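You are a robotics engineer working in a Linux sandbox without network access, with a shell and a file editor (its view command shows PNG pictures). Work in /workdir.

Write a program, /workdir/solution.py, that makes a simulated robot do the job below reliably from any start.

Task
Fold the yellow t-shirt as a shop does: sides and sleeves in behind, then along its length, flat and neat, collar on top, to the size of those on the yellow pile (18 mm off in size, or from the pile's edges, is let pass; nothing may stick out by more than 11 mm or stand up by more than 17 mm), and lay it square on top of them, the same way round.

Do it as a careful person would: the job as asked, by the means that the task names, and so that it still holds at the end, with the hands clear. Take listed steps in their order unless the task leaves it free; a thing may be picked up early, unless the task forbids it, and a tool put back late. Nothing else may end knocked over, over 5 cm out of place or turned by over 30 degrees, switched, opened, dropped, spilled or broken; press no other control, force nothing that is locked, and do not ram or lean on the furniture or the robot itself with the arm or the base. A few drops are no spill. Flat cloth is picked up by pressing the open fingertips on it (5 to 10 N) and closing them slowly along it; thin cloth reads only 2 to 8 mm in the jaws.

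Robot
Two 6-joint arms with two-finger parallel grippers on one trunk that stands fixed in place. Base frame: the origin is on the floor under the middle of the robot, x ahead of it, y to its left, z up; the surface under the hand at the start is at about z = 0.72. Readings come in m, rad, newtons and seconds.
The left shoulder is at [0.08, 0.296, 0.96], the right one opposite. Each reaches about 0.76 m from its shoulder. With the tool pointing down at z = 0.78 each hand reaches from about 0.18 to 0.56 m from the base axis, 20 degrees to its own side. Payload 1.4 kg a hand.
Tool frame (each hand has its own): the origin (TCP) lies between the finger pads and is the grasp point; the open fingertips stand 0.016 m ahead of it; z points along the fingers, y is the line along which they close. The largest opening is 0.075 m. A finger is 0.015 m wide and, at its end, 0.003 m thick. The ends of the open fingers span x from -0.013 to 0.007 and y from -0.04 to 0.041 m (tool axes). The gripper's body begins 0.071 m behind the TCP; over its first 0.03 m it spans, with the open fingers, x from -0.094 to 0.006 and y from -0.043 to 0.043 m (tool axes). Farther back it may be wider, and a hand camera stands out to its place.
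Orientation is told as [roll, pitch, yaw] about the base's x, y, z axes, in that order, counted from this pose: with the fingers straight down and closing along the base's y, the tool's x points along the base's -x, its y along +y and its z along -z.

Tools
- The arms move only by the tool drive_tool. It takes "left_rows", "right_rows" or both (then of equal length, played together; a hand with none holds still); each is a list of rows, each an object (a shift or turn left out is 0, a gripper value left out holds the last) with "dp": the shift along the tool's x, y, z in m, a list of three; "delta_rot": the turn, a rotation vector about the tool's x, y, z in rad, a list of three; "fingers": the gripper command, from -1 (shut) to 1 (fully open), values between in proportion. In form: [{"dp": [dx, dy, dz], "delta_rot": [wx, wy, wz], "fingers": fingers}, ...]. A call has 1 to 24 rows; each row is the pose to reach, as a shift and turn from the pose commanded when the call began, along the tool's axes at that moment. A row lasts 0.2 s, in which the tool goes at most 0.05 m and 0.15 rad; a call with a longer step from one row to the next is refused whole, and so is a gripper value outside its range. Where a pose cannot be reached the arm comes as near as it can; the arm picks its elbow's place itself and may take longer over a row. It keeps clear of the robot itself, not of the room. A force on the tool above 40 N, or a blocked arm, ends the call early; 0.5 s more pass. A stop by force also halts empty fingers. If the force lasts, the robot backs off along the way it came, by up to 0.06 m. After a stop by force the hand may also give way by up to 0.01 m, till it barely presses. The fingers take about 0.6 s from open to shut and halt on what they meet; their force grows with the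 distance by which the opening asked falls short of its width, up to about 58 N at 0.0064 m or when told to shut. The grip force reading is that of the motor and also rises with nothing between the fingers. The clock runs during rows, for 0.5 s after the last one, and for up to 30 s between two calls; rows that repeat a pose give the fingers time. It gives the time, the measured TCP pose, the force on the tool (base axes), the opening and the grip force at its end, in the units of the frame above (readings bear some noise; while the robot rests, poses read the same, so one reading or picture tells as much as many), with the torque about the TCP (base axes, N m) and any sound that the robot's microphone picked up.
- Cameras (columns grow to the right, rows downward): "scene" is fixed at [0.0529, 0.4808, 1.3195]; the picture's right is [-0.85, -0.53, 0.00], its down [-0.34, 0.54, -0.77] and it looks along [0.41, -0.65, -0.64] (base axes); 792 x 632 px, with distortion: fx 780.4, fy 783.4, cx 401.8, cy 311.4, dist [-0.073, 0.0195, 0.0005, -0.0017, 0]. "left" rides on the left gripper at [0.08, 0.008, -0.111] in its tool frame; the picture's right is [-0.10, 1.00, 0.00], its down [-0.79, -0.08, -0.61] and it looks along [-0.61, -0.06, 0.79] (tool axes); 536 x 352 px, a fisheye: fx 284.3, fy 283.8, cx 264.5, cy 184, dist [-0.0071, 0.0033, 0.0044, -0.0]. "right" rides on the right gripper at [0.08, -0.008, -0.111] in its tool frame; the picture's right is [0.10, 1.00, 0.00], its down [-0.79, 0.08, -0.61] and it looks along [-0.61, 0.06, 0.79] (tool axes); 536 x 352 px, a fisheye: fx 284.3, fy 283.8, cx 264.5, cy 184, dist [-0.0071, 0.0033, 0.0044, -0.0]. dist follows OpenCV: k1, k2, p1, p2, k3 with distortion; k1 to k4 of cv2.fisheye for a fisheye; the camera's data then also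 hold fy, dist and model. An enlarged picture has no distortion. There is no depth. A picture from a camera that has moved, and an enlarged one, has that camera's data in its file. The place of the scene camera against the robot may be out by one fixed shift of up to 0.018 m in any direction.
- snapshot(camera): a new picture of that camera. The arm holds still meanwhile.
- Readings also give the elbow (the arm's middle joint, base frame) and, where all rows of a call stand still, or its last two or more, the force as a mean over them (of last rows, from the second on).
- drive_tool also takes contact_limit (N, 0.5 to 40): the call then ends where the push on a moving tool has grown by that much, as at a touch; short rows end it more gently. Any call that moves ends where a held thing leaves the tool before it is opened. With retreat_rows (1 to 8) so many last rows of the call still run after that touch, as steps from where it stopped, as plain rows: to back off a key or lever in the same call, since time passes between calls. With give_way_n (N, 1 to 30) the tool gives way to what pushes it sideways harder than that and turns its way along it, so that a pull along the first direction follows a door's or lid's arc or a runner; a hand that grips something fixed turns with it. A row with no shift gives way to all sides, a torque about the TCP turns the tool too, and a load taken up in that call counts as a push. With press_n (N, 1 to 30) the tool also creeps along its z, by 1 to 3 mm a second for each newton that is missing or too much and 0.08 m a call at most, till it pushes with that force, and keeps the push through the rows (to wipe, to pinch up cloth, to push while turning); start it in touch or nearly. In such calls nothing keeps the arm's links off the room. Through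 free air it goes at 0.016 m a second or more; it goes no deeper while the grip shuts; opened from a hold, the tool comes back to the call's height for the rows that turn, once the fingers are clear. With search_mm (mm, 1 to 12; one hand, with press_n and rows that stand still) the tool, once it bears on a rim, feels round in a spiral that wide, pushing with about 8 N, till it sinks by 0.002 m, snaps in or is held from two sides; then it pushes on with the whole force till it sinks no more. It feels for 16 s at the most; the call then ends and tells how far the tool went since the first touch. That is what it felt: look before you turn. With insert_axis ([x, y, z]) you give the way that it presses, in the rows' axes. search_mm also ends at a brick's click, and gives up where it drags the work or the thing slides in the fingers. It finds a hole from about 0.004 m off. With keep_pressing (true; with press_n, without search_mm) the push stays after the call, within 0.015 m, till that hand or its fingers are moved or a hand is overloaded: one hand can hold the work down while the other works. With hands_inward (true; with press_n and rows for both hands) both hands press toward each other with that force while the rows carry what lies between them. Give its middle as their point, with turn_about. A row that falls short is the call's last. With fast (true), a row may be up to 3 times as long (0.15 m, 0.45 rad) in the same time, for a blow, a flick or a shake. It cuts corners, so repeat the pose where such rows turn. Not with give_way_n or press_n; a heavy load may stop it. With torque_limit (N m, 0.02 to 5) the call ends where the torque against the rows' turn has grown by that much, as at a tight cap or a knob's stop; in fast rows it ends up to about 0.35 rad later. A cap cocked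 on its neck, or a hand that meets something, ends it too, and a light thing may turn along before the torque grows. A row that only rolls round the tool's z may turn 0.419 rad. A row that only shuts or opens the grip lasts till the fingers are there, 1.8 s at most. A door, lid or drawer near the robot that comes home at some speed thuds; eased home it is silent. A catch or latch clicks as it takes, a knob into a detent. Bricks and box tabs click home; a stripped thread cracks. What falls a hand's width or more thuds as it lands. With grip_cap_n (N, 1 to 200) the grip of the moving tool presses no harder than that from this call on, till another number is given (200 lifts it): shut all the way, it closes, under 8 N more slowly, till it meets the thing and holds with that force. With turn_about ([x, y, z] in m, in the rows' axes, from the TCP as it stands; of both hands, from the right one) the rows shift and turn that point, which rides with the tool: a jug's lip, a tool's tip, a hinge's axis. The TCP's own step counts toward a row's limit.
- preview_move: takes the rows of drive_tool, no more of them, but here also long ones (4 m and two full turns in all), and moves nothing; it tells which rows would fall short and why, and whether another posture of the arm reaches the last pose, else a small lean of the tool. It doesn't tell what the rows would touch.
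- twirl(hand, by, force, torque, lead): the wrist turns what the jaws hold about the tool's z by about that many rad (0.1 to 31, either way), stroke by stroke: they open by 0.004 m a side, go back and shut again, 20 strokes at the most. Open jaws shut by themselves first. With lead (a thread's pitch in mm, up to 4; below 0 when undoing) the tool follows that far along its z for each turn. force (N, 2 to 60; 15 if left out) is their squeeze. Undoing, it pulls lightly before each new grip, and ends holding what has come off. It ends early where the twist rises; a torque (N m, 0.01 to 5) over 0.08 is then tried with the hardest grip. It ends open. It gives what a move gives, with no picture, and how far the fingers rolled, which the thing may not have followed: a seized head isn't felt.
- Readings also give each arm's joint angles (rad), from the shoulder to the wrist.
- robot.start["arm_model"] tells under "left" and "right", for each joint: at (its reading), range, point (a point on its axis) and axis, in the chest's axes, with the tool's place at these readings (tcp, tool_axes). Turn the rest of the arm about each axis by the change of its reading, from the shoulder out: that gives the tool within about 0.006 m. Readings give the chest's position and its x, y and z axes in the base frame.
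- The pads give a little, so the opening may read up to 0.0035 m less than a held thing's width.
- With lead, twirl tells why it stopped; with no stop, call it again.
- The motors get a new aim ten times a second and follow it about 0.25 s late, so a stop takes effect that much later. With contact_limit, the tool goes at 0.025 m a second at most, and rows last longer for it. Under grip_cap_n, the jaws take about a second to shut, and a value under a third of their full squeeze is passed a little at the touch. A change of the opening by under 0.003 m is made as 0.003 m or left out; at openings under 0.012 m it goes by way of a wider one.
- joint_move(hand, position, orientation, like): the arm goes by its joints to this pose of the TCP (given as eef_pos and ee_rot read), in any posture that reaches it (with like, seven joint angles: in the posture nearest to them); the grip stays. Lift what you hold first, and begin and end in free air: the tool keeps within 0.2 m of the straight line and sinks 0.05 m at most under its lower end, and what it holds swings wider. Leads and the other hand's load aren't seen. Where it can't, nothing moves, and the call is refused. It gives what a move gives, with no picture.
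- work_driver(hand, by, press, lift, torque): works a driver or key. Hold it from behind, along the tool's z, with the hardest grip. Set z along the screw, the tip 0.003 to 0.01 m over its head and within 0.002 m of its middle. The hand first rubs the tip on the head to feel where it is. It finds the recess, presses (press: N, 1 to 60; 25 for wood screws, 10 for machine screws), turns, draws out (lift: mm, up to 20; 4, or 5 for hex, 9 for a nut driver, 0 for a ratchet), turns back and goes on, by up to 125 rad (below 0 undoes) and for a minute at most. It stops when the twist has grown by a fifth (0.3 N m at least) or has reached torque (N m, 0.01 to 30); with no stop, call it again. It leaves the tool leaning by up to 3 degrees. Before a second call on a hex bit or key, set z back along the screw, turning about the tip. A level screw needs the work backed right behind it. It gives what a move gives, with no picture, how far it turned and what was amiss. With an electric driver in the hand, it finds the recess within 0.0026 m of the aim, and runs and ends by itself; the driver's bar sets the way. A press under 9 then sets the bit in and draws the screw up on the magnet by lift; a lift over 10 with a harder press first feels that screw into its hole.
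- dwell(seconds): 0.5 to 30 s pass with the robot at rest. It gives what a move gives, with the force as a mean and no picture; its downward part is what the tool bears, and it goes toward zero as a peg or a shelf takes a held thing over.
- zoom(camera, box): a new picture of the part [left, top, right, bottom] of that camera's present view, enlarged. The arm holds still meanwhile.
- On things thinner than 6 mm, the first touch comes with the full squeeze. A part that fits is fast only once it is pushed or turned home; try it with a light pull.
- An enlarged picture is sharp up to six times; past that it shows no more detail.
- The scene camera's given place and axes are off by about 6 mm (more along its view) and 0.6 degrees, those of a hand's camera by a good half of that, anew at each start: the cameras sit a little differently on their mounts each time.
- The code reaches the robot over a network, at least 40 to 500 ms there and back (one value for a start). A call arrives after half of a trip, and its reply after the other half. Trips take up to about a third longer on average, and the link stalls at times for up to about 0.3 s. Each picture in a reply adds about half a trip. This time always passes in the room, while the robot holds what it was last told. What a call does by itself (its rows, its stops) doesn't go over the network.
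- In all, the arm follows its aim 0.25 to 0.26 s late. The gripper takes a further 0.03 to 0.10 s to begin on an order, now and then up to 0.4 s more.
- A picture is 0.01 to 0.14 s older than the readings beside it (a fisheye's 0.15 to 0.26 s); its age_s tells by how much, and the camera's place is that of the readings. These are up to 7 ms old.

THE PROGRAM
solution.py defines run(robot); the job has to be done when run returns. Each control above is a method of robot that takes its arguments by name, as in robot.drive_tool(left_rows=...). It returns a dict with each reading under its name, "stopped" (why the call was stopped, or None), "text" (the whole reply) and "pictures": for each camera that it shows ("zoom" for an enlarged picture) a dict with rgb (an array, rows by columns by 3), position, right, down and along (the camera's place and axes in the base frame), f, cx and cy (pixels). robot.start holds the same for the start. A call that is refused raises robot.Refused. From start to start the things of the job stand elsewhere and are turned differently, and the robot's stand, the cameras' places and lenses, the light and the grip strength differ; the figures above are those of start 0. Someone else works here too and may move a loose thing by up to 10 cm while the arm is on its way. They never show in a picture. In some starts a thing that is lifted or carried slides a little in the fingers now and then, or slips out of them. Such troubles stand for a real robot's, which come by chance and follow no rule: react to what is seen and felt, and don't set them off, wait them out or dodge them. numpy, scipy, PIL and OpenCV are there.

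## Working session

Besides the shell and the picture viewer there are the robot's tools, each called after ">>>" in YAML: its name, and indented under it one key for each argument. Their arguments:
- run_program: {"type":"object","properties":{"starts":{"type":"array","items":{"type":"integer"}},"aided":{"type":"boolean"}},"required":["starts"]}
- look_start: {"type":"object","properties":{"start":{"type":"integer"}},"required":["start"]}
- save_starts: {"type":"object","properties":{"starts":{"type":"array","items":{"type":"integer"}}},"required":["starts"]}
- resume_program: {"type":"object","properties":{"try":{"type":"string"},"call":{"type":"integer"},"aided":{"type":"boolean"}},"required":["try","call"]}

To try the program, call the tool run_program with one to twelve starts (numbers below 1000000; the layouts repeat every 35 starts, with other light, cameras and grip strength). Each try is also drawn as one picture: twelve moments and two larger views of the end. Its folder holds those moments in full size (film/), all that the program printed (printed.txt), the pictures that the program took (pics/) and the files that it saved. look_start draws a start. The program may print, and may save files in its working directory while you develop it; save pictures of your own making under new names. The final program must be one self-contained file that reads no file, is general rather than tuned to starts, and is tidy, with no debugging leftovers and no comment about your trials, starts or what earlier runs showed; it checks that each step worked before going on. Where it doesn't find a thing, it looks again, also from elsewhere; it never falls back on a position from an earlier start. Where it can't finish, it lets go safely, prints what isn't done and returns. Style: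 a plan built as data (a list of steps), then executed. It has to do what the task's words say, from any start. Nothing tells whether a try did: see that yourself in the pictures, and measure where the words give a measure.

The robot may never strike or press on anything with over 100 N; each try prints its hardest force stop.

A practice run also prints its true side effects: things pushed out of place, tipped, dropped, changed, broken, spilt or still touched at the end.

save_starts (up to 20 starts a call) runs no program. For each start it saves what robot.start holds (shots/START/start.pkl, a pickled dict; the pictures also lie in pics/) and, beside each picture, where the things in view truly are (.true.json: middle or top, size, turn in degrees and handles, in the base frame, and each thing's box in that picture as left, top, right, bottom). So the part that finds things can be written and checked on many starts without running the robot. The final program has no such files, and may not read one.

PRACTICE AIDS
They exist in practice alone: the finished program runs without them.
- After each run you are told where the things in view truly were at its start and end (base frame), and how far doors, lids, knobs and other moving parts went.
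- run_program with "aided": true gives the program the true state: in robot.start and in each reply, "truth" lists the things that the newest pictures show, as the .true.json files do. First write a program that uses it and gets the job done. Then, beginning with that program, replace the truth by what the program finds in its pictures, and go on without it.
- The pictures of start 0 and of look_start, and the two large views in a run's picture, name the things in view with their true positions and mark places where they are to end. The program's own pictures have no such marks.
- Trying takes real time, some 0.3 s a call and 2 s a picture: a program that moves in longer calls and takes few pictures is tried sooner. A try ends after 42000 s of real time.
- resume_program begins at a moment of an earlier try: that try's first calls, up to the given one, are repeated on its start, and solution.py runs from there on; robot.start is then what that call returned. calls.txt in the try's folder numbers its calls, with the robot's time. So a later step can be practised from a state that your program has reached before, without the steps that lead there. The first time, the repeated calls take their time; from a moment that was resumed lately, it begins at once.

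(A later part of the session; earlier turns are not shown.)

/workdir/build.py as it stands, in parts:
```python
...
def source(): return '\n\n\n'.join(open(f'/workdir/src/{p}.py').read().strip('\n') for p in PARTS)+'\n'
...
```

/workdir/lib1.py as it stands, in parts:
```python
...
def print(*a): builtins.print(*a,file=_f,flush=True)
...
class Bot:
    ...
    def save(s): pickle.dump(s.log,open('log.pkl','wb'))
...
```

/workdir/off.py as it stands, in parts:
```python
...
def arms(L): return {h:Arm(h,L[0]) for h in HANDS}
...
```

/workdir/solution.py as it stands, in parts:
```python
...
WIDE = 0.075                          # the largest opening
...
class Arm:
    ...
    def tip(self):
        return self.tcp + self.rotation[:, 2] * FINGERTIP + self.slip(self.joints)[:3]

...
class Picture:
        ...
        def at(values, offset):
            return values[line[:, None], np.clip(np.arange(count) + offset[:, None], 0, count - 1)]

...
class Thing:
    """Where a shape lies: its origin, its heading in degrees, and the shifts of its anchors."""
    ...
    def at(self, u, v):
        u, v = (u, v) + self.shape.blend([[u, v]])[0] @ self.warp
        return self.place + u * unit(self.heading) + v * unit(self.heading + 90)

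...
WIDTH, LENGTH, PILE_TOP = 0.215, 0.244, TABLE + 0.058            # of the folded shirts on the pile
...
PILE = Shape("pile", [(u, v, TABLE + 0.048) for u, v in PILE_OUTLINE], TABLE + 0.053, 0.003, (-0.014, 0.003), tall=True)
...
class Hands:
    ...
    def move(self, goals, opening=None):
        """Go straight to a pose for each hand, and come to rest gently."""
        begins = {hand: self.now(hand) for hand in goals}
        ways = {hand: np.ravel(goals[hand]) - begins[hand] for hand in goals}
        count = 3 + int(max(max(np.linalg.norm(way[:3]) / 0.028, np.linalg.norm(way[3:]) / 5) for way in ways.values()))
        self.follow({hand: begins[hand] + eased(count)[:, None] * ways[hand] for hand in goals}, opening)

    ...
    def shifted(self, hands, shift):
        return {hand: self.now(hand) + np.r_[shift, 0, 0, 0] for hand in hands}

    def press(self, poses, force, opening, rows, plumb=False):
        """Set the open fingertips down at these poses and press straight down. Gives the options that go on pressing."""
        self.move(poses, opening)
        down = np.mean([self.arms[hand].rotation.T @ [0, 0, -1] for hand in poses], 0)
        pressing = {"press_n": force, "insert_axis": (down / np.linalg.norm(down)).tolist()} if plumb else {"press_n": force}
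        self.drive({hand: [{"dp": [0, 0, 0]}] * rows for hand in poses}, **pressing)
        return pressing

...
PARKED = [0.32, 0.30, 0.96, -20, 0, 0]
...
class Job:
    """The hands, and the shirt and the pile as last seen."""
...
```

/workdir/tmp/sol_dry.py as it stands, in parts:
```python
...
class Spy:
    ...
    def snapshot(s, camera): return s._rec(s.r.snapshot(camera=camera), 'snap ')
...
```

```bash
cd /workdir && ls src && cat src/a*.py src/b*.py | head -330
```

```text
a_geom.py
b_vision.py
c_shapes.py
d_move.py
e_job.py
x_extra.py
x_ghost.py
x_lays.py
z_dev.py
"""Fold the yellow t-shirt as a shop does and lay it on the yellow pile.

The shirt is turned on the table till both hands reach its left side, pinched there, lifted and laid
down in a zigzag, which folds both sides in behind. The strip is turned back, pinched across its
middle and laid on the pile, again if it comes to lie askew. The pile is drawn within reach of both
hands for that, and pushed back to its place afterwards.
"""
from collections import namedtuple
from contextlib import suppress

import cv2
import numpy as np
from scipy.interpolate import PchipInterpolator, RBFInterpolator
from scipy.spatial.transform import Rotation

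HANDS = ("left", "right")
TABLE = 0.72                          # height of the table top
TOOL_DOWN = np.diag([-1.0, 1.0, -1.0])
FINGERTIP = 0.016                     # how far the fingertips stand ahead of the TCP
WIDE = 0.075                          # the largest opening


class Trouble(Exception):
    """A step did not work."""


# ---------------------------------------------------------------- geometry
# A pose is (x, y, z, yaw, tilt, lean) of the fingertips, in m and degrees. The fingers close across
# the yaw; tilt swings them forward along it, lean to its right. The camera rides behind them.

def unit(degrees):
    return np.array([np.cos(np.radians(degrees)), np.sin(np.radians(degrees))])


def bearing(vector):
    return np.degrees(np.arctan2(vector[1], vector[0]))


def cross_matrix(v):
    return np.array([[0, -v[2], v[1]], [v[2], 0, -v[0]], [-v[1], v[0], 0]])


def turned(rotvec):
    return cv2.Rodrigues(np.asarray(rotvec, float))[0]


def rotvec(matrix):
    return cv2.Rodrigues(matrix)[0].ravel()


def squared_up(axes):
    u, _, vt = np.linalg.svd(np.array(axes, float).T)
    return u @ vt


def tool_axes(yaw, tilt, lean):
    yaw, tilt, lean = np.radians([yaw, tilt, lean])
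    return turned([0, 0, yaw]) @ turned([-lean, 0, 0]) @ turned([0, -tilt, 0]) @ TOOL_DOWN


def eased(count):
    """Fractions of a way, one for each row, slow at both ends."""
    t = np.arange(1, count + 1) / count
    return t - 0.8 * np.sin(2 * np.pi * t) / (2 * np.pi)


def curve(waypoints, count):
    """Rows along a smooth curve through waypoints that begin with x, y, z."""
    waypoints = np.array(waypoints, float)
    way = np.r_[0, np.cumsum(np.linalg.norm(np.diff(waypoints[:, :3], axis=0), axis=1) + 1e-4)]
    return PchipInterpolator(way / way[-1], waypoints)(eased(count))


# ---------------------------------------------------------------- arms
# An arm's error is what its readings leave out: six joint offsets (rad) and a shift (m).

ERROR_SPREAD = np.r_[np.radians([0.8, 0.5, 0.6, 2.0, 1.8, 2.2]), 0.003, 0.003, 0.005]
PLAY = np.r_[np.radians([0.1, 0.1, 0.15, 0.7, 0.5, 0.4]), 0.0015, 0.0015, 0.002]
SEEN_TOO_HIGH = 0.004                 # how much higher a hand seems in its own pictures than it is
JOINTS = [0, 1, 3, 4, 5, 6]           # the seventh listed joint is fixed


class Arm:
    """One arm's kinematics, its latest readings and its estimated error."""

    def __init__(self, hand, start):
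        model, chest = start["arm_model"][hand], np.array(start["chest position"])
        axes = np.array(model["axis"])[JOINTS]
        self.hand = hand
        self.zero = np.array(model["at"])[JOINTS]
        self.points = np.array(model["point"])[JOINTS] + chest
        self.axes = axes / np.linalg.norm(axes, axis=1, keepdims=True)
        self.zero_axes = squared_up(model["tool_axes"])
        self.zero_tip = np.array(model["tcp"]) + chest + self.zero_axes[:, 2] * FINGERTIP
        self.limits = np.array(model["range"])[JOINTS] + np.outer([0.07, 0.07, 0.07, 0.07, 0.07, 0.03], [1, -1])
        self.limits[2, 0] = 0.72      # a nearly straight elbow misreads forces
        self.usual_error = np.zeros(9)
        self.error = np.zeros(9)
        self.read(start)
        self.pose = np.r_[self.tip(), np.degrees(start[hand + "_ee_rot"][2]), 0, 0]

    def read(self, reply):
        self.tcp = np.array(reply[self.hand + "_eef_pos"])
        self.rotation = Rotation.from_euler("xyz", reply[self.hand + "_ee_rot"]).as_matrix() @ TOOL_DOWN
        self.joints = np.array(reply[self.hand + "_joint angles"])[JOINTS]
        self.opening, self.force = reply[self.hand + "_opening"], np.linalg.norm(reply[self.hand + "_force"])

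    def forward(self, joints):
        """Fingertip, tool axes, and how a turn of each joint shifts and turns the fingertip."""
        rotation, shift, points, axes = np.eye(3), np.zeros(3), np.zeros((6, 3)), np.zeros((6, 3))
        for i in range(6):
            points[i], axes[i] = rotation @ self.points[i] + shift, rotation @ self.axes[i]
            rotation = rotation @ turned(self.axes[i] * (joints[i] - self.zero[i]))
            shift = points[i] - rotation @ self.points[i]
        tip = rotation @ self.zero_tip + shift
        return tip, rotation @ self.zero_axes, np.vstack([np.cross(axes, tip - points).T, axes.T])

    def error_effect(self, joints, point=None):
        """The matrix that takes an error to the shift and turn of the fingertip, or of a point on the hand."""
        tip, _, effect = self.forward(joints)
        if point is not None:
            effect[:3] -= cross_matrix(point - tip) @ effect[3:]
        return np.hstack([effect, np.eye(6, 3)])

    def slip(self, joints):
        """The shift and turn from the fingertips as read to the true ones. An upright hand's height is as read."""
        slip, slant = self.error_effect(joints) @ self.error, 1 + self.forward(joints)[1][2, 2]
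        slip[2] = (slip[2] - SEEN_TOO_HIGH) * min(slant / 0.1, 1)
        return slip

    def tip(self):
        return self.tcp + self.rotation[:, 2] * FINGERTIP + self.slip(self.joints)[:3]

    def inverse(self, tip, rotation, joints):
        """Joints that put the fingertips there, with the nearest orientation that the arm can take."""
        weight = np.r_[1, 1, 1, 0.02, 0.02, 0.02]
        low, high = self.limits.T - [np.minimum(self.usual_error[:6], 0), np.maximum(self.usual_error[:6], 0)]
        for _ in range(30):
            now, axes, effect = self.forward(joints)
            miss, effect, free = weight * np.r_[tip - now, rotvec(rotation @ axes.T)], weight[:, None] * effect, np.ones(6, bool)
            for _ in range(6):
                step = np.linalg.solve((effect * free).T @ (effect * free) + 2e-5 * np.eye(6), (effect * free).T @ miss)
                stuck = free & np.where(step < 0, joints <= low, joints >= high)
                if not stuck.any():
                    break
                free[stuck.argmax()] = False
            size = np.abs(step).max()
            joints = np.clip(joints + step * min(1, 0.3 / max(size, 1e-9)), low, high)
            if size < 2e-3:
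                break
        return joints

    def tilt_needed(self, place, yaw):
        """The least tilt with which the fingertips reach a place on the table, both at one height."""
        for tilt in range(0, 42, 3):
            axes = tool_axes(yaw, tilt, 0)
            reached = self.forward(self.inverse(np.r_[place, TABLE + 0.04], axes, self.zero))[1]
            if np.linalg.norm(rotvec(axes @ reached.T)) < 0.015:
                break
        return tilt

    def aims(self, poses):
        """The TCP places and tool axes to command so that the fingertips truly take these poses."""
        aims, joints = [], self.joints
        for pose in poses:
            slip = self.slip(joints)
            tip = pose[:3] - slip[:3]
            joints = self.inverse(tip, turned(-slip[3:]) @ tool_axes(*pose[3:]), joints)
            axes = self.forward(joints)[1]
            aims.append((tip - axes[:, 2] * FINGERTIP, axes))
        return aims


# ---------------------------------------------------------------- seeing

BADGE_RADIUS = 0.030
SLACK = 0.007                         # how far cloth usually lies from its ideal outline


class Picture:
    """A hand camera's picture with the table's colour as white, and the arm's posture at the time."""

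    def __init__(self, data, arm):
        image = cv2.GaussianBlur(data["rgb"].astype(np.float32), (0, 0), 0.8) + 3
        few = image[::4, ::4].reshape(-1, 3)
        palest = few.min(1)
        self.image = image / np.median(few[palest >= np.percentile(palest, 90)], 0)
        self.focal, self.middle = np.array([data["f"], data["fy"]]), np.array([data["cx"], data["cy"]])
        self.lens = np.r_[np.array(data["dist"])[3::-1], 1]
        self.axes, self.place = squared_up([data["right"], data["down"], data["along"]]), np.array(data["position"])
        self.arm, self.effect = arm, arm.error_effect(arm.joints, self.place)
        self.error = arm.usual_error

    def camera(self):
        slip = self.effect @ self.error
        return self.place + slip[:3], turned(slip[3:]) @ self.axes

    def pixels(self, points):
        place, axes = self.camera()
        seen = (points - place) @ axes
        aside = np.hypot(seen[..., 0], seen[..., 1]) + 1e-9
        angle = np.arctan2(aside, seen[..., 2])
        return self.middle + self.focal * seen[..., :2] * (angle * np.polyval(self.lens, angle ** 2) / aside)[..., None]

    def rays(self, pixels):
        """Directions in the camera's axes."""
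        flat = (pixels - self.middle) / self.focal
        angle = radius = np.linalg.norm(flat, axis=1) + 1e-9
        for _ in range(3):
            angle = radius / np.polyval(self.lens, angle ** 2)
        return np.c_[flat * (np.sin(angle) / radius)[:, None], np.cos(angle)]

    def colours(self, pixels):
        """At a grid of pixels: yellowness, whether it is yellow cloth, whether it is white."""
        colour = cv2.remap(self.image, pixels.astype(np.float32), None, cv2.INTER_LINEAR)
        red, green, blue = np.moveaxis(colour, -1, 0)
        tint = green - blue
        cloth = (tint > 0.42 * green) & (green > 0.2) & (red < 1.45 * green)
        return tint, cloth, (np.abs(tint) < 0.22 * green) & (green > 0.36)

    def edges(self, points, normals, reach):
        """Where cloth gives way to white along each normal: found or not, the pixel, and metres per pixel."""
        count, steps = 41, np.linspace(-reach, reach, 41)
        pixels = self.pixels(points[:, None] + normals[:, None] * steps[:, None])
        tint, cloth, white = self.colours(pixels)
        pitch = np.linalg.norm(pixels[:, -1] - pixels[:, 0], axis=1) / (count - 1) + 1e-3
        wide = np.clip(np.round(3 / pitch), 1, 9).astype(int)
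        narrow, line = np.maximum(wide // 3, 1), np.arange(len(points))

        def at(values, offset):
            return values[line[:, None], np.clip(np.arange(count) + offset[:, None], 0, count - 1)]

        fall = (at(tint, -narrow) - at(tint, narrow)) * (1 - 0.3 * np.abs(steps) / reach)
        fall *= at(cloth, -wide) & (at(tint, wide) < 0.3 * at(tint, -wide)) & at(white, 2 * wide)
        best = fall.argmax(1)
        found = (fall[line, best] > 0.02) & (best > 0) & (best < count - 1)
        return found, pixels[line, best], (steps[1] - steps[0]) / pitch


class Shape:
    """A thing's outline and its white badge, as edge points in its own axes.

    u runs toward the collar and v to the left of that. corners: rows of u, v, z, clockwise. top: the height
    of the upper face. rough: how far the edges' height may be out. Cloth warps as its anchors shift.
    """

    def __init__(self, name, corners, top, rough, badge, anchors=(), tall=False):
        self.name, self.top, self.rough, self.badge, self.tall = name, top, rough, badge, tall
        self.corners = np.array(corners, float)
        self.anchors = np.array(anchors, float).reshape(-1, 2)
        self.blend = RBFInterpolator(self.anchors, np.eye(len(anchors))) if anchors else lambda points: np.zeros((len(points), 0))
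        edge = []
        for a, b in zip(self.corners, np.roll(self.corners, -1, 0)):
            length = np.linalg.norm(b[:2] - a[:2])
            if length > 0.015:
                normal = np.array([a[1] - b[1], b[0] - a[0], 0]) / length
                places = np.linspace(0.006, length - 0.006, int(length / 0.012))
                edge += [(a + (b - a) * k / length, normal, False) for k in places]
        edge += [(np.r_[badge + BADGE_RADIUS * unit(angle), top], np.r_[-unit(angle), 0], True) for angle in range(0, 360, 18)]
        self.points, self.normals, self.on_badge = (np.array(column) for column in zip(*edge))
        self.shares = self.blend(self.points[:, :2])
        self.give = (self.shares[:, :, None] * self.normals[:, None, :2]).reshape(len(edge), self.anchors.size)

    def stencil(self, heading, cell):
        """A top view for matching: positive on cloth, negative on the badge and just outside."""
        half = int((np.linalg.norm(self.corners[:, :2], axis=1).max() + 0.03) / cell)
        axes = np.array([unit(heading), unit(heading + 90)]) / cell
        inside = np.zeros((2 * half + 1, 2 * half + 1), np.float32)
        cv2.fillPoly(inside, [np.int32(np.round(self.corners[:, :2] @ axes + half))], 1)
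        stencil = 2 * inside - cv2.dilate(inside, np.ones((9, 9)))
        cv2.circle(stencil, tuple(int(k) for k in np.round(self.badge @ axes + half)), int(BADGE_RADIUS / cell), -2, -1)
        return stencil


class Thing:
    """Where a shape lies: its origin, its heading in degrees, and the shifts of its anchors."""

    def __init__(self, shape, place, heading, warp=None):
        self.shape, self.place, self.heading = shape, np.array(place, float), float(heading)
        self.warp = 0 * shape.anchors if warp is None else warp
        self.edge_count, self.agreement = 0, 0.0

    def at(self, u, v):
        u, v = (u, v) + self.shape.blend([[u, v]])[0] @ self.warp
        return self.place + u * unit(self.heading) + v * unit(self.heading + 90)

    def riding_on(self, base):
        """The thing beneath this one, to be known from now on by this one's outline."""
        shape, axes = self.shape, np.array([unit(base.heading), unit(base.heading + 90)])
        corners = [(*axes @ (self.at(u, v) - base.place), z) for u, v, z in shape.corners]
        badge = axes @ (self.at(*shape.badge) - base.place)
        return Thing(Shape(shape.name, corners, shape.top, shape.rough, badge, tall=True), base.place, base.heading)

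    def outline(self):
        axes = turned([0, 0, np.radians(self.heading)]).T
        points = self.shape.points + self.shape.shares @ self.warp @ np.eye(2, 3)
        return points @ axes + np.r_[self.place, 0], self.shape.normals @ axes


def search(pictures, shape, area, headings):
    """The best match of a shape, its origin within an area (x from, x to, y from, y to), in a top view."""
    cell = 0.006
    stencils = [shape.stencil(heading, cell) for heading in headings]
    margin = len(stencils[0]) // 2 * cell
    x, y = np.meshgrid(*(np.arange(low - margin, high + margin + cell, cell) for low, high in (area[:2], area[2:])))
    votes = np.zeros(x.shape, np.float32)
    for picture in pictures:
        _, cloth, white = picture.colours(picture.pixels(np.dstack([x, y, np.full(x.shape, shape.top)])))
        votes += cloth.astype(np.float32) - white
    matches = [cv2.minMaxLoc(cv2.matchTemplate(np.clip(votes, -1, 1), stencil, cv2.TM_CCORR)) for stencil in stencils]
    best = int(np.argmax([match[1] for match in matches]))
    return Thing(shape, np.array([area[0], area[2]]) + cell * np.array(matches[best][3]), headings[best])


def fit(pictures, guess, doubt=0.05, arm_doubt=PLAY, reaches=(0.045, 0.03, 0.018, 0.01, 0.008)):
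    """Move a thing's outline onto the edges in the pictures, and refine the arms' errors with it.

    The unknowns are the thing's place, heading and warp, an error for each arm and some play for each picture.
    """
    shape, size = guess.shape, 3 + guess.warp.size
    spread = np.r_[doubt, doubt, doubt * 4, np.full(guess.warp.size, SLACK), np.tile(arm_doubt, 2), np.tile(PLAY, len(pictures))]
    slots = [(size + 9 * HANDS.index(picture.arm.hand) + np.arange(9), size + 18 + 9 * i + np.arange(9))
             for i, picture in enumerate(pictures)]
    unknown = np.zeros(len(spread))

    def apply():
        for picture, (shared, own) in zip(pictures, slots):
            picture.error = picture.arm.usual_error + unknown[shared] + unknown[own]
        warp = guess.warp + unknown[3:size].reshape(-1, 2)
        return Thing(shape, guess.place + unknown[:2], guess.heading + np.degrees(unknown[2]), warp)
```

```bash
cd /workdir && cat src/d_move.py src/c_shapes.py; cat build.py; cat src/z_dev.py | head -120
```

```text
# ---------------------------------------------------------------- moving

ROW_SHIFT, ROW_TURN, CALL_ROWS = 0.048, 0.145, 24
BLOCKED = 15                          # a hand that lags under more force than this has met something, and backs off
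HOLDING = 0.0012                      # shut jaws that read wider than this have cloth between them
TWO_PLIES = 0.0022                    # and wider than this, a pinch of both the front and the back


def finger_command(opening):
    return float(np.clip(2 * opening / WIDE - 1, -1, 1))


def row(begin, aim):
    """The row that takes a tool from one TCP place and tool axes to another."""
    return {"dp": (begin[1].T @ (aim[0] - begin[0])).tolist(), "delta_rot": rotvec(begin[1].T @ aim[1]).tolist()}


def short_steps(begins, aims):
    """The stages by which each tool gets to its aim, none of them too far from the last for a row."""
    ways = [(p0, r0, p1 - p0, rotvec(r0.T @ r1)) for (p0, r0), (p1, r1) in zip(begins, aims)]
    count = 1 + int(max(max(np.linalg.norm(shift) / ROW_SHIFT, np.linalg.norm(turn) / ROW_TURN) for *_, shift, turn in ways))
    return [[(p0 + shift * k, r0 @ turned(turn * k)) for p0, r0, shift, turn in ways] for k in np.arange(1, count + 1) / count]


def abreast(rows, facing):
    """Both hands' poses from rows of x, y, z, heading, span, swing, left tilt, right tilt.

    The hands stand side by side across the heading and close along it; swing brings the fingers of both
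    forward. The right hand is turned to the left, and the left one either faces it or is turned alike.
    """
    x, y, z, heading, span, swing, *tilts = np.atleast_2d(rows).T
    paths = {}
    for hand, side, tilt in zip(HANDS, (1, -1), tilts):
        out, turn = side * span / 2 * unit(heading + 90), -side if facing else 1
        paths[hand] = np.column_stack([x + out[0], y + out[1], z, heading + 90 * turn, tilt, swing * turn])
    return paths


def between(left, right, z):
    """The x, y, z, heading and span with which the hands stand at two places."""
    return [*(left + right) / 2, z, (bearing(left - right) + 90) % 360 - 180, np.linalg.norm(left - right)]


class Hands:
    """Both arms, with their grips and cameras."""

    def __init__(self, robot):
        self.robot = robot
        self.arms = {hand: Arm(hand, robot.start) for hand in HANDS}

    def drive(self, rows, **options):
        try:
            reply = self.robot.drive_tool(**{hand + "_rows": rows[hand] for hand in rows}, **options)
        except self.robot.Refused as refusal:
            raise Trouble(f"a move was refused: {refusal}") from refusal
        for arm in self.arms.values():
            arm.read(reply)
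        if reply["stopped"]:
            raise Trouble(f"a move was stopped: {reply['stopped']}")

    def follow(self, paths, opening=None, **options):
        """Take the fingertips through poses, a row for each, with more rows where a step is too long."""
        arms = [self.arms[hand] for hand in paths]
        grip = {} if opening is None else {"fingers": finger_command(opening)}
        stages = [[(arm.tcp, arm.rotation) for arm in arms]]
        for stage in zip(*(arm.aims(np.atleast_2d(paths[arm.hand])) for arm in arms)):
            stages += short_steps(stages[-1], stage)
        for arm in arms:
            arm.pose = np.atleast_2d(paths[arm.hand])[-1]
        for first in range(0, len(stages) - 1, CALL_ROWS):
            begin, *chunk = stages[first:first + CALL_ROWS + 1]
            self.drive({arm.hand: [row(begin[i], stage[i]) | grip for stage in chunk] for i, arm in enumerate(arms)}, **options)
        for arm in arms:
            lag = arm.rotation.T @ (arm.tip() - arm.pose[:3])
            if np.linalg.norm(lag) > 0.03:
                if arm.force > BLOCKED:
                    self.drive({arm.hand: [{"dp": (lag * k).tolist()} for k in eased(int(np.linalg.norm(lag) / 0.025) + 1)]})
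                raise Trouble(f"the {arm.hand} hand does not get where it should")

    def move(self, goals, opening=None):
        """Go straight to a pose for each hand, and come to rest gently."""
        begins = {hand: self.now(hand) for hand in goals}
        ways = {hand: np.ravel(goals[hand]) - begins[hand] for hand in goals}
        count = 3 + int(max(max(np.linalg.norm(way[:3]) / 0.028, np.linalg.norm(way[3:]) / 5) for way in ways.values()))
        self.follow({hand: begins[hand] + eased(count)[:, None] * ways[hand] for hand in goals}, opening)

    def now(self, hand):
        return np.r_[self.arms[hand].tip(), self.arms[hand].pose[3:]]

    def shifted(self, hands, shift):
        return {hand: self.now(hand) + np.r_[shift, 0, 0, 0] for hand in hands}

    def press(self, poses, force, opening, rows, plumb=False):
        """Set the open fingertips down at these poses and press straight down. Gives the options that go on pressing."""
        self.move(poses, opening)
        down = np.mean([self.arms[hand].rotation.T @ [0, 0, -1] for hand in poses], 0)
        pressing = {"press_n": force, "insert_axis": (down / np.linalg.norm(down)).tolist()} if plumb else {"press_n": force}
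        self.drive({hand: [{"dp": [0, 0, 0]}] * rows for hand in poses}, **pressing)
        return pressing

    def slide(self, paths, force, opening):
        """Come down at the start of each path, press, take what lies there along the paths, and rise."""
        self.move({hand: path[0] + [0, 0, 0.07, 0, 0, 0] for hand, path in paths.items()}, opening)
        self.press({hand: path[0] for hand, path in paths.items()}, force, opening, 7)
        self.follow({hand: path[1:] - path[0] + self.now(hand) for hand, path in paths.items()}, press_n=force)
        self.move(self.shifted(paths, [0, 0, 0.07]))

    def pinch(self, poses, opening, force, stages, plumb):
        """Pick up flat cloth: press the open fingertips on it and close them slowly, in so many stages."""
        pressing = self.press(poses, force, opening, 4, plumb)
        rows = [{"fingers": finger_command(width)} for width in np.linspace(opening, 0, stages + 1)[1:]]
        self.drive({hand: rows for hand in poses}, **pressing)
        self.check_hold(TWO_PLIES)

    def loaded(self):
        """How many hands are shut on cloth."""
        return sum(HOLDING < arm.opening < 0.022 for arm in self.arms.values())

    def check_hold(self, least=HOLDING):
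        for hand, arm in self.arms.items():
            if arm.opening < least:
                raise Trouble(f"the {hand} hand does not hold the cloth")

    def carry(self, paths):
        self.follow(paths)
        self.check_hold()

    def release(self, away, opening=0.03):
        """Open a little, then leave upward and to the side."""
        leave = np.outer([0, 0.02, 0.04, 0.4, 1], np.r_[away, 0.065, 0, 0, 0])
        self.follow({hand: self.now(hand) + leave for hand in HANDS}, opening)

    def look(self, hands=HANDS):
        return [Picture(self.robot.snapshot(camera=hand)["pictures"][hand], self.arms[hand]) for hand in hands]


# ---------------------------------------------------------------- the shirts

HEM, SHOULDER, NECK, BADGE = -0.2435, 0.231, 0.2435, 0.1165     # places along the flat shirt, from its middle
WIDTH, LENGTH, PILE_TOP = 0.215, 0.244, TABLE + 0.058            # of the folded shirts on the pile
PILE_MIDDLE = (0.005, -0.004)                                    # where the top shirt lies in the pile's outline
COLLAR = [(NECK, 0.071), (0.257, 0.059), (0.2465, 0.038), (0.242, 0.015)]
OPEN_SIDE = [(HEM, 0.184), (0.0515, 0.185), (0.0385, 0.222), (0.1395, 0.286), (0.2155, 0.150)]
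STRIP_SIDE = [(HEM, 0.096), (0, 0.101), (SHOULDER, 0.103)]       # the strip is the shirt with its sides folded in
PACKET_SIDE = [(-0.122, 0.098), (0.105, 0.11)]                   # the packet is the strip folded along its length
PILE_OUTLINE = [(-0.106, 0.090), (-0.052, 0.098), (0.024, 0.103), (0.090, 0.103), (0.123, 0.072),
                (0.120, -0.050), (0.113, -0.090), (0.090, -0.112), (0.0, -0.112), (-0.050, -0.108),
                (-0.110, -0.099), (-0.114, -0.040), (-0.110, 0.045)]


def both_sides(left, *height):
    return [(u, v, *height) for u, v in left] + [(u, -v, *height) for u, v in reversed(left)]


FLAT = Shape("flat shirt", both_sides(OPEN_SIDE + COLLAR, TABLE + 0.0035), TABLE + 0.006, 0.002, (BADGE, 0))
SHIRT = Shape("open shirt", FLAT.corners, FLAT.top, 0.002, FLAT.badge,
              both_sides([(HEM, 0.184), (0.05, 0.185), (0.14, 0.286)]) + [(NECK, 0)])
STRIP = Shape("shirt with its sides in", both_sides(STRIP_SIDE + COLLAR, TABLE + 0.010), TABLE + 0.013, 0.004, FLAT.badge,
              both_sides(STRIP_SIDE) + [FLAT.badge])
PILE = Shape("pile", [(u, v, TABLE + 0.048) for u, v in PILE_OUTLINE], TABLE + 0.053, 0.003, (-0.014, 0.003), tall=True)
ON_PILE = Shape("folded shirt on the pile", both_sides(PACKET_SIDE + [(0.122, 0.075)], PILE_TOP + 0.012),
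                PILE_TOP + 0.025, 0.004, (-0.01, 0), both_sides(PACKET_SIDE) + [(-0.01, 0)], tall=True)
from cam import truth
PARTS=['a_geom','b_vision','c_shapes','d_move','e_job']
def source(): return '\n\n\n'.join(open(f'/workdir/src/{p}.py').read().strip('\n') for p in PARTS)+'\n'
def build(V=None,extra='',out='solution.py'):
    s=source()
    if V is not None:
        K={}
        for k,v in V.items():
            if k is None: K[None]=v; continue
            c=[x for x in truth(k%35) if 'neck' in x][0]['centre']; K[round(c[0],3),round(c[1],3)]=v
        assert len(K)==len(V)
        s+=open('/workdir/src/z_dev.py').read()+'VAR='+repr(K)+'\n'+extra
    open('/workdir/'+out,'w').write(s)
if __name__=='__main__': build()


# ================================================================ development only
import builtins, inspect, pickle, time, traceback
_LOG, _TXT, _T0 = [], open('log.txt', 'w'), time.time()
def note(*a): builtins.print(*a, file=_TXT, flush=True)
def _where():
    f, names = inspect.currentframe(), []
    while f:
        if f.f_code.co_name in ('carry_out', 'run', '_run'): break
        names.append(f.f_code.co_name); f = f.f_back
    return '/'.join(n for n in reversed(names) if n not in ('_where', 'drive_tool', 'snapshot', 'drive', '<listcomp>', '<dictcomp>', '_rec', '_fit', 'dwell', 'check'))
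_JOB = []
class Spy:
    def __init__(s, robot): s.r, s.start, s.Refused, s.last = robot, robot.start, robot.Refused, robot.start; _LOG.append({**robot.start, 'tag': 'start'})
    def _rec(s, r, kind, **k): _LOG.append({**s.last, **r, 'tag': kind + _where(), **k}); return r
    def drive_tool(s, **a):
        r = s.last = s._rec(s.r.drive_tool(**a), '', args=a); n = len(a.get('left_rows') or a.get('right_rows'))
        note(len(_LOG) - 1, _LOG[-1]['tag'], n, f"t={r['clock']:.1f} real={time.time()-_T0:.0f}", r['stopped'] or '')
        for h in HANDS:
            if h + '_rows' in a and _JOB:
                arm = _JOB[0].hands.arms[h]; arm.read(r); _LOG[-1][h + '_tip'] = arm.tip(); _LOG[-1][h + '_aim'] = arm.pose
                note('     ', h[0], np.round(arm.tip(), 4), 'off', np.round((arm.tip() - arm.pose[:3]) * 1e3, 1), 'F', r[h + '_force'], r[h + '_opening'])
        for l in r['text'].split('\n'):
            if 'reach' in l or 'sound' in l or 'left the' in l or 'leant' in l: note('    >>', l)
        return r
    def dwell(s, **a): r = s.last = s._rec(s.r.dwell(**a), 'dwell '); return r
    def snapshot(s, camera): return s._rec(s.r.snapshot(camera=camera), 'snap ')
_fit0 = fit
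def fit(pictures, guess, *a, **k):
    t0 = time.process_time(); t = _fit0(pictures, guess, *a, **k); name = next((n for n, v in globals().items() if v is t.shape), 'ON_PILE')
    _LOG[-1].setdefault('fits', []).append(dict(shape=name, place=t.place, heading=t.heading, warp=t.warp, n=t.edge_count, agree=t.agreement, errors=[(p.arm.hand, p.error) for p in pictures]))
    note('  FIT', len(_LOG) - 1, name, np.round(t.place, 4), round(t.heading, 1), np.round(t.warp.ravel() * 1e3).astype(int), t.edge_count, round(t.agreement, 2), f'cpu {time.process_time()-t0:.2f}')
    return t
def mark(job, name, cams=('scene',)):
    T = []
    for c in cams: T += job.hands.robot.snapshot(camera=c).get('truth') or []; _LOG[-1]['mark'] = name
    sh = next((t for t in T if 'neck' in t), None); pl = sorted({str(t): t for t in T if t['name'].startswith('folded')}.values(), key=lambda t: t['centre'][2])
    if T: note('TRUTH', name, repr((sh, [(t['centre'], t['yaw'] + 90) for t in pl])))
_A0 = Arm.aims
def _aims(s, poses):
    out = _A0(s, poses); e = [np.degrees(np.linalg.norm(rotvec(R @ tool_axes(*p[3:]).T))) for p, (_, R) in zip(poses, out)]
    if max(e) > 9: k = int(np.argmax(e)); note('  ORI', s.hand, _where(), round(e[k]), np.round(poses[k], 2))
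    return out
Arm.aims = _aims
_K0 = collar_skew
def collar_skew(job, errors):
    k = _K0(job, errors); note('SKEW', round(k * 1e3, 1)); _LOG[-1]['skew'] = k; mark(job, 'lay'); return k
_J0 = Job.__init__
def _init(s, robot): _J0(s, robot); _JOB.append(s)
Job.__init__ = _init
_T1 = Trouble.__init__
def _ti(s, *a): _T1(s, *a); note('TROUBLE', *a)
Trouble.__init__ = _ti
def _marked(step):
    def check(job):
        try: step.check(job)
        finally: mark(job, step.action.__name__)
    return step._replace(check=check)
_run = run
def run(robot):
    global PLAN
    key = next((tuple(np.round(t['centre'][:2], 3)) for t in robot.start.get('truth') or [] if 'neck' in t), None)
    v = VAR.get(key, VAR.get(None, {})); note('VAR', v); globals().update(v)
    if 'EXTRA' in globals(): EXTRA()
    PLAN = [_marked(s) for s in PLAN]
    try: _run(Spy(robot))
    except Exception: builtins.print(traceback.format_exc()[-600:]); note(traceback.format_exc())
    finally: pickle.dump(_LOG, open('log.pkl', 'wb'))
```

```bash
cd /workdir && ls runs/042_start2176 runs/042_start2176/film; tail -60 runs/042_start2176/calls.txt | cut -c1-170; cat src/x_extra.py
```

```text
runs/042_start2176:
calls.txt
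film
film.png
pics
printed.txt
solution.py

runs/042_start2176/film:
00_0s.png
01_20s.png
02_30s.png
03_47s.png
04_59s.png
05_80s.png
06_92s.png
07_110s.png
08_126s.png
09_155s.png
10_173s.png
11_201s.png
39 74.6 s drive_tool
40 79.8 s drive_tool
41 81.5 s drive_tool
42 85.4 s drive_tool
43 85.6 s snapshot
44 86.0 s snapshot
45 89.6 s drive_tool
46 89.8 s snapshot
47 91.9 s drive_tool
48 92.1 s snapshot
49 93.5 s drive_tool
50 95.2 s drive_tool
51 97.3 s drive_tool
52 100.5 s drive_tool
53 102.2 s drive_tool
54 104.3 s drive_tool
55 104.5 s snapshot
56 109.7 s drive_tool
57 109.9 s snapshot
58 110.2 s snapshot
59 113.9 s drive_tool
60 114.1 s snapshot
61 114.4 s snapshot
62 116.5 s drive_tool
63 118.0 s drive_tool
64 119.6 s drive_tool
65 126.3 s drive_tool
66 127.8 s drive_tool
67 132.6 s drive_tool
68 135.4 s drive_tool
69 138.1 s drive_tool
70 138.3 s snapshot
71 138.6 s snapshot
72 142.5 s drive_tool
73 145.2 s drive_tool
74 148.0 s drive_tool
75 148.2 s snapshot
76 148.5 s snapshot
77 150.4 s drive_tool
78 155.0 s drive_tool
79 157.1 s drive_tool
80 157.3 s snapshot
81 158.8 s drive_tool
82 164.0 s drive_tool
83 166.3 s drive_tool
84 167.8 s drive_tool
85 169.5 s drive_tool
86 171.2 s drive_tool
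87 173.0 s drive_tool
88 175.1 s drive_tool
89 180.2 s drive_tool
90 180.4 s snapshot
91 185.7 s drive_tool
92 188.0 s drive_tool
93 189.5 s drive_tool
94 191.3 s drive_tool
95 193.0 s drive_tool
96 195.1 s drive_tool
97 200.3 s drive_tool
98 200.5 s snapshot
def EXTRA():
    d0 = Spy.drive_tool
    def drive_tool(s, **a):
        r = d0(s, **a); tag = _LOG[-1]['tag']
        if any(k in tag for k in SCENE_AFTER): s.snapshot('scene'); _LOG[-1]['after'] = tag
        if any(k in tag for k in HAND_AFTER):
            for h in HANDS: s.snapshot(h); _LOG[-1]['after'] = tag
        return r
    Spy.drive_tool = drive_tool
    i = next(i for i, s in enumerate(PLAN) if s.action is leave_shirt); c0 = PLAN[i].check
    def side_view(job):
        try: c0(job)
        finally:
            job.hands.robot.snapshot('right'); _LOG[-1]['after'] = 'top'
            job.hands.move({'left': [*job.pile.at(0, .215), .80, job.pile.heading - 90, 45, 0]}, WIDE)
            job.hands.robot.snapshot('left'); _LOG[-1]['after'] = 'side'
            job.hands.move({'left': PARKED})
    PLAN[i] = PLAN[i]._replace(check=side_view)
SCENE_AFTER = ('fold_onto_pile/carry', 'fold_onto_pile/pinch/pinch')
HAND_AFTER = ()
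```

```bash
cd /workdir && cat > mk24.py <<'EOF'
from build import *
s=source()+'''

def show(robot, name):
    r = robot.snapshot(camera='scene')
    T = r.get('truth') or []
    sh = next((t for t in T if 'neck' in t), None)
    print(name, sh)
    return T

def run(robot):
    job = Job(robot)
    T = show(robot, 'begin')
    for t in T: print({k: v for k, v in t.items() if k != 'box'})
    pl = sorted([t for t in T if t['name'].startswith('folded')], key=lambda t: t['centre'][2])[-1]
    pile = Thing(PILE, pl['centre'][:2], pl['yaw'] + 90)
    h = job.hands
    def side():
        h.move({'left': [*pile.at(0, .215), .80, pile.heading - 90, 45, 0]}, WIDE)
        robot.snapshot(camera='left')
        h.move({'left': PARKED})
    side()
    for u, v in [(-0.07, 0), (0, 0), (0.06, 0)]:
        h.move({'right': [*pile.at(u, v), PILE_TOP + 0.08, pile.heading, 0, 0]}, WIDE)
        h.press({'right': [*pile.at(u, v), PILE_TOP + 0.025, pile.heading, 0, 0]}, 12, WIDE, 8)
        print('pressed', h.arms['right'].tip())
        h.move(h.shifted(['right'], [0, 0, 0.09]))
        show(robot, f'pat {u} {v}')
    h.move({'right': [*pile.at(-0.05, -0.06), 0.98, pile.heading + 20, 0, 0]})
    side()
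    show(robot, 'end')
'''
open('solution.py','w').write(s)
EOF
python mk24.py
```

```text
(no output)
```

>>> resume_program:
  try: "042_start2176"
  call: 78
  aided: true

```text
start 2176: the program ran to its end; ended at 201 s after 24 calls; force stops 0; side effects: ht pile was pushed out of place; picture: runs/043_start2176/film.png
truly, at the start (base frame, m): yellow t-shirt middle [0.437, 0.103, 0.722], its own corners (two of the hem, then the upper outer ends) [[0.177, 0.284, 0.722], [0.178, -0.081, 0.723], [0.565, -0.171, 0.723], [0.563, 0.378, 0.723]], the middle of its top edge [0.661, 0.104, 0.722], 100% lying open; red tape gun middle [0.364, 0.514, 0.749], turned 10.0 degrees; folded yellow t-shirt middle [0.469, -0.378, 0.772], turned -85.0 degrees; folded yellow t-shirt middle [0.482, -0.373, 0.751], turned -84.0 degrees; folded yellow t-shirt middle [0.475, -0.371, 0.73], turned -86.0 degrees
truly, at the end (base frame, m): yellow t-shirt middle [0.412, -0.203, 0.794], its own corners (two of the hem, then the upper outer ends) [[0.468, -0.158, 0.788], [0.529, -0.213, 0.787], [0.452, -0.177, 0.797], [0.472, -0.245, 0.795]], the middle of its top edge [0.541, -0.178, 0.779], 30% lying open; folded yellow t-shirt middle [0.421, -0.213, 0.772], turned -83.0 degrees; folded yellow t-shirt middle [0.434, -0.208, 0.751], turned -81.0 degrees; folded yellow t-shirt middle [0.427, -0.204, 0.73], turned -84.0 degrees; red tape gun middle [0.364, 0.514, 0.749], turned 10.0 degrees
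truly, parts that move: brown carton right top flap turns from 90 (shut) to 0 (open) degrees: -0 at the start, -0 to -0 on the way, -0 at the end
0.796], 'corners': [[0.327, -0.315, 0.798], [0.554, -0.289, 0.79], [0.518, -0.087, 0.785], [0.283, -0.125, 0.802]], 'top_z': 0.818, 'own_corners': [[0.467, -0.158, 0.788], [0.526, -0.212, 0.787], [0.451, -0.176, 0.801], [0.472, -0.244, 0.802]], 'lies_open': 0.29, 'neck': [0.539, -0.176, 0.779]}
{'name': 'folded yellow t-shirt', 'centre': [0.421, -0.213, 0.772], 'size': [0.215, 0.244, 0.021], 'yaw': -83.0, 'tilt': 0, 'foot_top_z': [0.761, 0.782]}
{'name': 'folded yellow t-shirt', 'centre': [0.434, -0.208, 0.751], 'size': [0.215, 0.244, 0.021], 'yaw': -81.0, 'tilt': 0, 'foot_top_z': [0.739, 0.763]}
{'name': 'folded yellow t-shirt', 'centre': [0.427, -0.204, 0.73], 'size': [0.215, 0.244, 0.021], 'yaw': -84.0, 'tilt': 0, 'foot_top_z': [0.718, 0.742]}
{'name': 'red tape gun', 'centre': [0.364, 0.514, 0.749], 'size': [0.307, 0.125, 0.058], 'yaw': 10.0, 'tilt': 0, 'foot_top_z': [0.72, 0.778], 'handles': [[0.275, 0.481, 0.749]]}
pressed [ 0.34907781 -0.22178326  0.78879965]
pat -0.07 0 {'name': 'yellow t-shirt', 'centre': [0.412, -0.203, 0.795], 'corners': [[0.326, -0.315, 0.797], [0.554, -0.289, 0.79], [0.518, -0.087, 0.786], [0.281, -0.126, 0.802]], 'top_z': 0.818, 'own_corners': [[0.467, -0.158, 0.788], [0.526, -0.212, 0.787], [0.451, -0.176, 0.801], [0.472, -0.244, 0.802]], 'lies_open': 0.3, 'neck': [0.539, -0.176, 0.779]}
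pressed [ 0.42114766 -0.2117943   0.78919965]
pat 0 0 {'name': 'yellow t-shirt', 'centre': [0.412, -0.203, 0.795], 'corners': [[0.326, -0.316, 0.796], [0.553, -0.289, 0.791], [0.518, -0.088, 0.789], [0.281, -0.126, 0.803]], 'top_z': 0.816, 'own_corners': [[0.468, -0.158, 0.788], [0.525, -0.213, 0.787], [0.452, -0.176, 0.799], [0.472, -0.245, 0.8]], 'lies_open': 0.29, 'neck': [0.539, -0.177, 0.781]}
pressed [ 0.47908332 -0.20492194  0.78919951]
pat 0.06 0 {'name': 'yellow t-shirt', 'centre': [0.412, -0.203, 0.794], 'corners': [[0.326, -0.316, 0.796], [0.553, -0.29, 0.791], [0.519, -0.088, 0.787], [0.282, -0.126, 0.803]], 'top_z': 0.816, 'own_corners': [[0.468, -0.158, 0.788], [0.529, -0.213, 0.787], [0.452, -0.177, 0.797], [0.472, -0.245, 0.795]], 'lies_open': 0.3, 'neck': [0.541, -0.178, 0.779]}
end {'name': 'yellow t-shirt', 'centre': [0.412, -0.203, 0.794], 'corners': [[0.326, -0.316, 0.796], [0.553, -0.29, 0.791], [0.519, -0.088, 0.787], [0.282, -0.126, 0.803]], 'top_z': 0.816, 'own_corners': [[0.468, -0.158, 0.788], [0.529, -0.213, 0.787], [0.452, -0.177, 0.797], [0.472, -0.245, 0.795]], 'lies_open': 0.3, 'neck': [0.541, -0.178, 0.779]}
```

```bash
cd /workdir && cp old/solution042.py solution.py && ls runs/043_start2176/pics | head -30; head -c 1500 runs/043_start2176/printed.txt
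```

```text
103_scene.json
103_scene.png
105_left.json
105_left.png
112_scene.json
112_scene.png
117_scene.json
117_scene.png
122_scene.json
122_scene.png
125_left.json
125_left.png
128_scene.json
128_scene.png
begin {'name': 'yellow t-shirt', 'centre': [0.412, -0.203, 0.796], 'corners': [[0.327, -0.315, 0.798], [0.554, -0.289, 0.79], [0.518, -0.087, 0.785], [0.283, -0.125, 0.802]], 'top_z': 0.818, 'own_corners': [[0.467, -0.158, 0.788], [0.526, -0.212, 0.787], [0.451, -0.176, 0.801], [0.472, -0.244, 0.802]], 'lies_open': 0.29, 'neck': [0.539, -0.176, 0.779]}
{'name': 'yellow t-shirt', 'centre': [0.412, -0.203, 0.796], 'corners': [[0.327, -0.315, 0.798], [0.554, -0.289, 0.79], [0.518, -0.087, 0.785], [0.283, -0.125, 0.802]], 'top_z': 0.818, 'own_corners': [[0.467, -0.158, 0.788], [0.526, -0.212, 0.787], [0.451, -0.176, 0.801], [0.472, -0.244, 0.802]], 'lies_open': 0.29, 'neck': [0.539, -0.176, 0.779]}
{'name': 'folded yellow t-shirt', 'centre': [0.421, -0.213, 0.772], 'size': [0.215, 0.244, 0.021], 'yaw': -83.0, 'tilt': 0, 'foot_top_z': [0.761, 0.782]}
{'name': 'folded yellow t-shirt', 'centre': [0.434, -0.208, 0.751], 'size': [0.215, 0.244, 0.021], 'yaw': -81.0, 'tilt': 0, 'foot_top_z': [0.739, 0.763]}
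{'name': 'folded yellow t-shirt', 'centre': [0.427, -0.204, 0.73], 'size': [0.215, 0.244, 0.021], 'yaw': -84.0, 'tilt': 0, 'foot_top_z': [0.718, 0.742]}
{'name': 'red tape gun', 'centre': [0.364, 0.514, 0.749], 'size': [0.307, 0.125, 0.058], 'yaw': 10.0, 'tilt': 0, 'foot_top_z': [0.72, 0.778], 'handles': [[0.275, 0.481, 0.749]]}
pressed [ 0.34907781 -0.22178326  0.78879965]
pat -0.07 0 {'name': 'yellow t-shirt', 'centre': [0.412, -0.203, 0.795], 'corners': [[0.326, -0.315, 0.797], [0
```

```bash
cd /workdir && python -c "
from PIL import Image
a=[Image.open('runs/043_start2176/pics/'+n).convert('RGB') for n in ('105_left.png','125_left.png')]
b=[Image.open('runs/043_start2176/pics/'+n).convert('RGB') for n in ('103_scene.png','128_scene.png')]
W=Image.new('RGB',(1608,528+640))
for i,x in enumerate(a): W.paste(x.resize((804,528),Image.LANCZOS),(804*i,0))
for i,x in enumerate(b): W.paste(x,(804*i,528))
W.save('v/pat.jpg',quality=90)
"
```

```text
(no output)
```

View /workdir/v/pat.jpg

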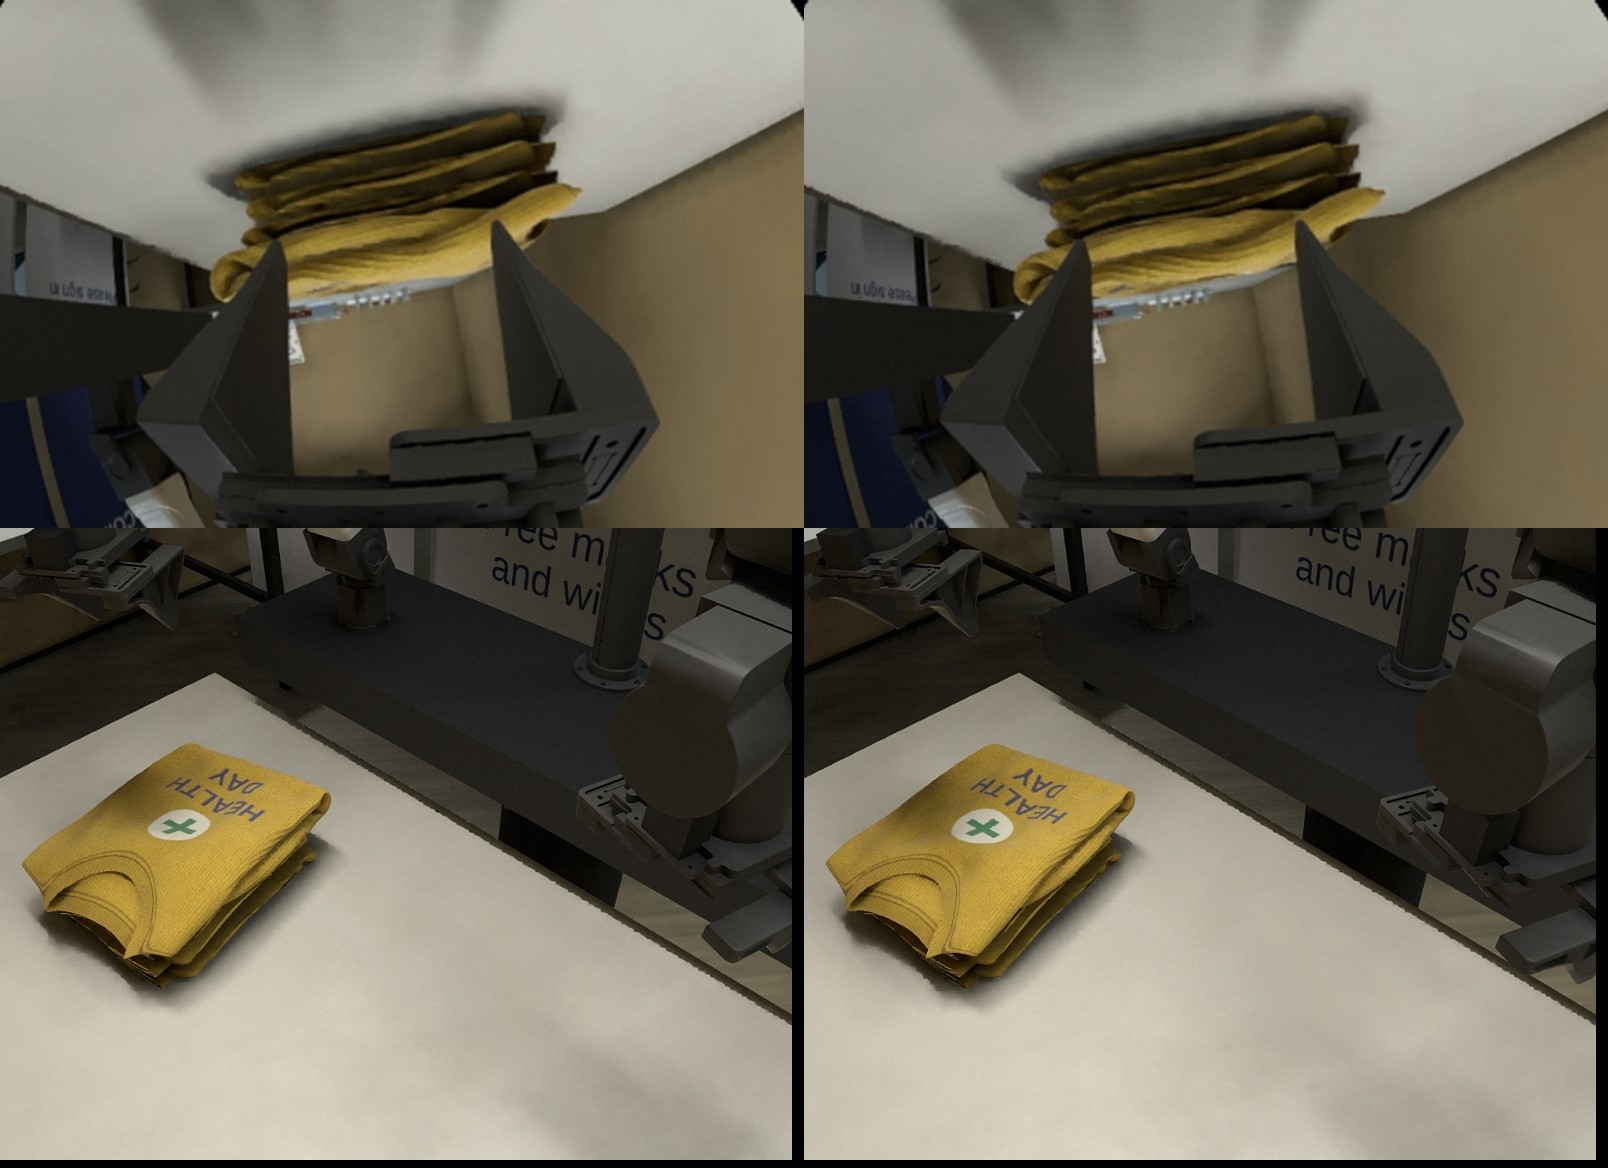

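```bash
cd /workdir && cat > mk25.py <<'EOF'
from build import *
s=source()+'''

def show(robot, name):
    r = robot.snapshot(camera='scene')
    T = r.get('truth') or []
    sh = next((t for t in T if 'neck' in t), None)
    print(name, r['clock'], sh['top_z'], sh['centre'], sh['corners'], [c[2] for c in sh['own_corners']])
    return T

def run(robot):
    job = Job(robot)
    T = show(robot, 'begin')
    pl = sorted([t for t in T if t['name'].startswith('folded')], key=lambda t: t['centre'][2])[-1]
    pile = Thing(PILE, pl['centre'][:2], pl['yaw'] + 90)
    h = job.hands
    for u, v, z, yaw in [(0.02, 0, 0.02, 0), (0.02, 0, 0.011, 0), (-0.02, 0, 0.011, 0), (0.02, 0, 0.011, 80)]:
        up = [*pile.at(u, v), PILE_TOP + 0.065, pile.heading + yaw, 0, 0]
        h.move({'right': up}, WIDE)
        h.move({'right': [*pile.at(u, v), PILE_TOP + z, pile.heading + yaw, 0, 0]})
        print('down', np.round(h.arms['right'].tip(), 4), round(h.arms['right'].force, 1))
        h.move({'right': up})
        show(robot, f'pat {u} {v} {z} {yaw}')
'''
open('solution.py','w').write(s)
EOF
python mk25.py
```

```text
(no output)
```

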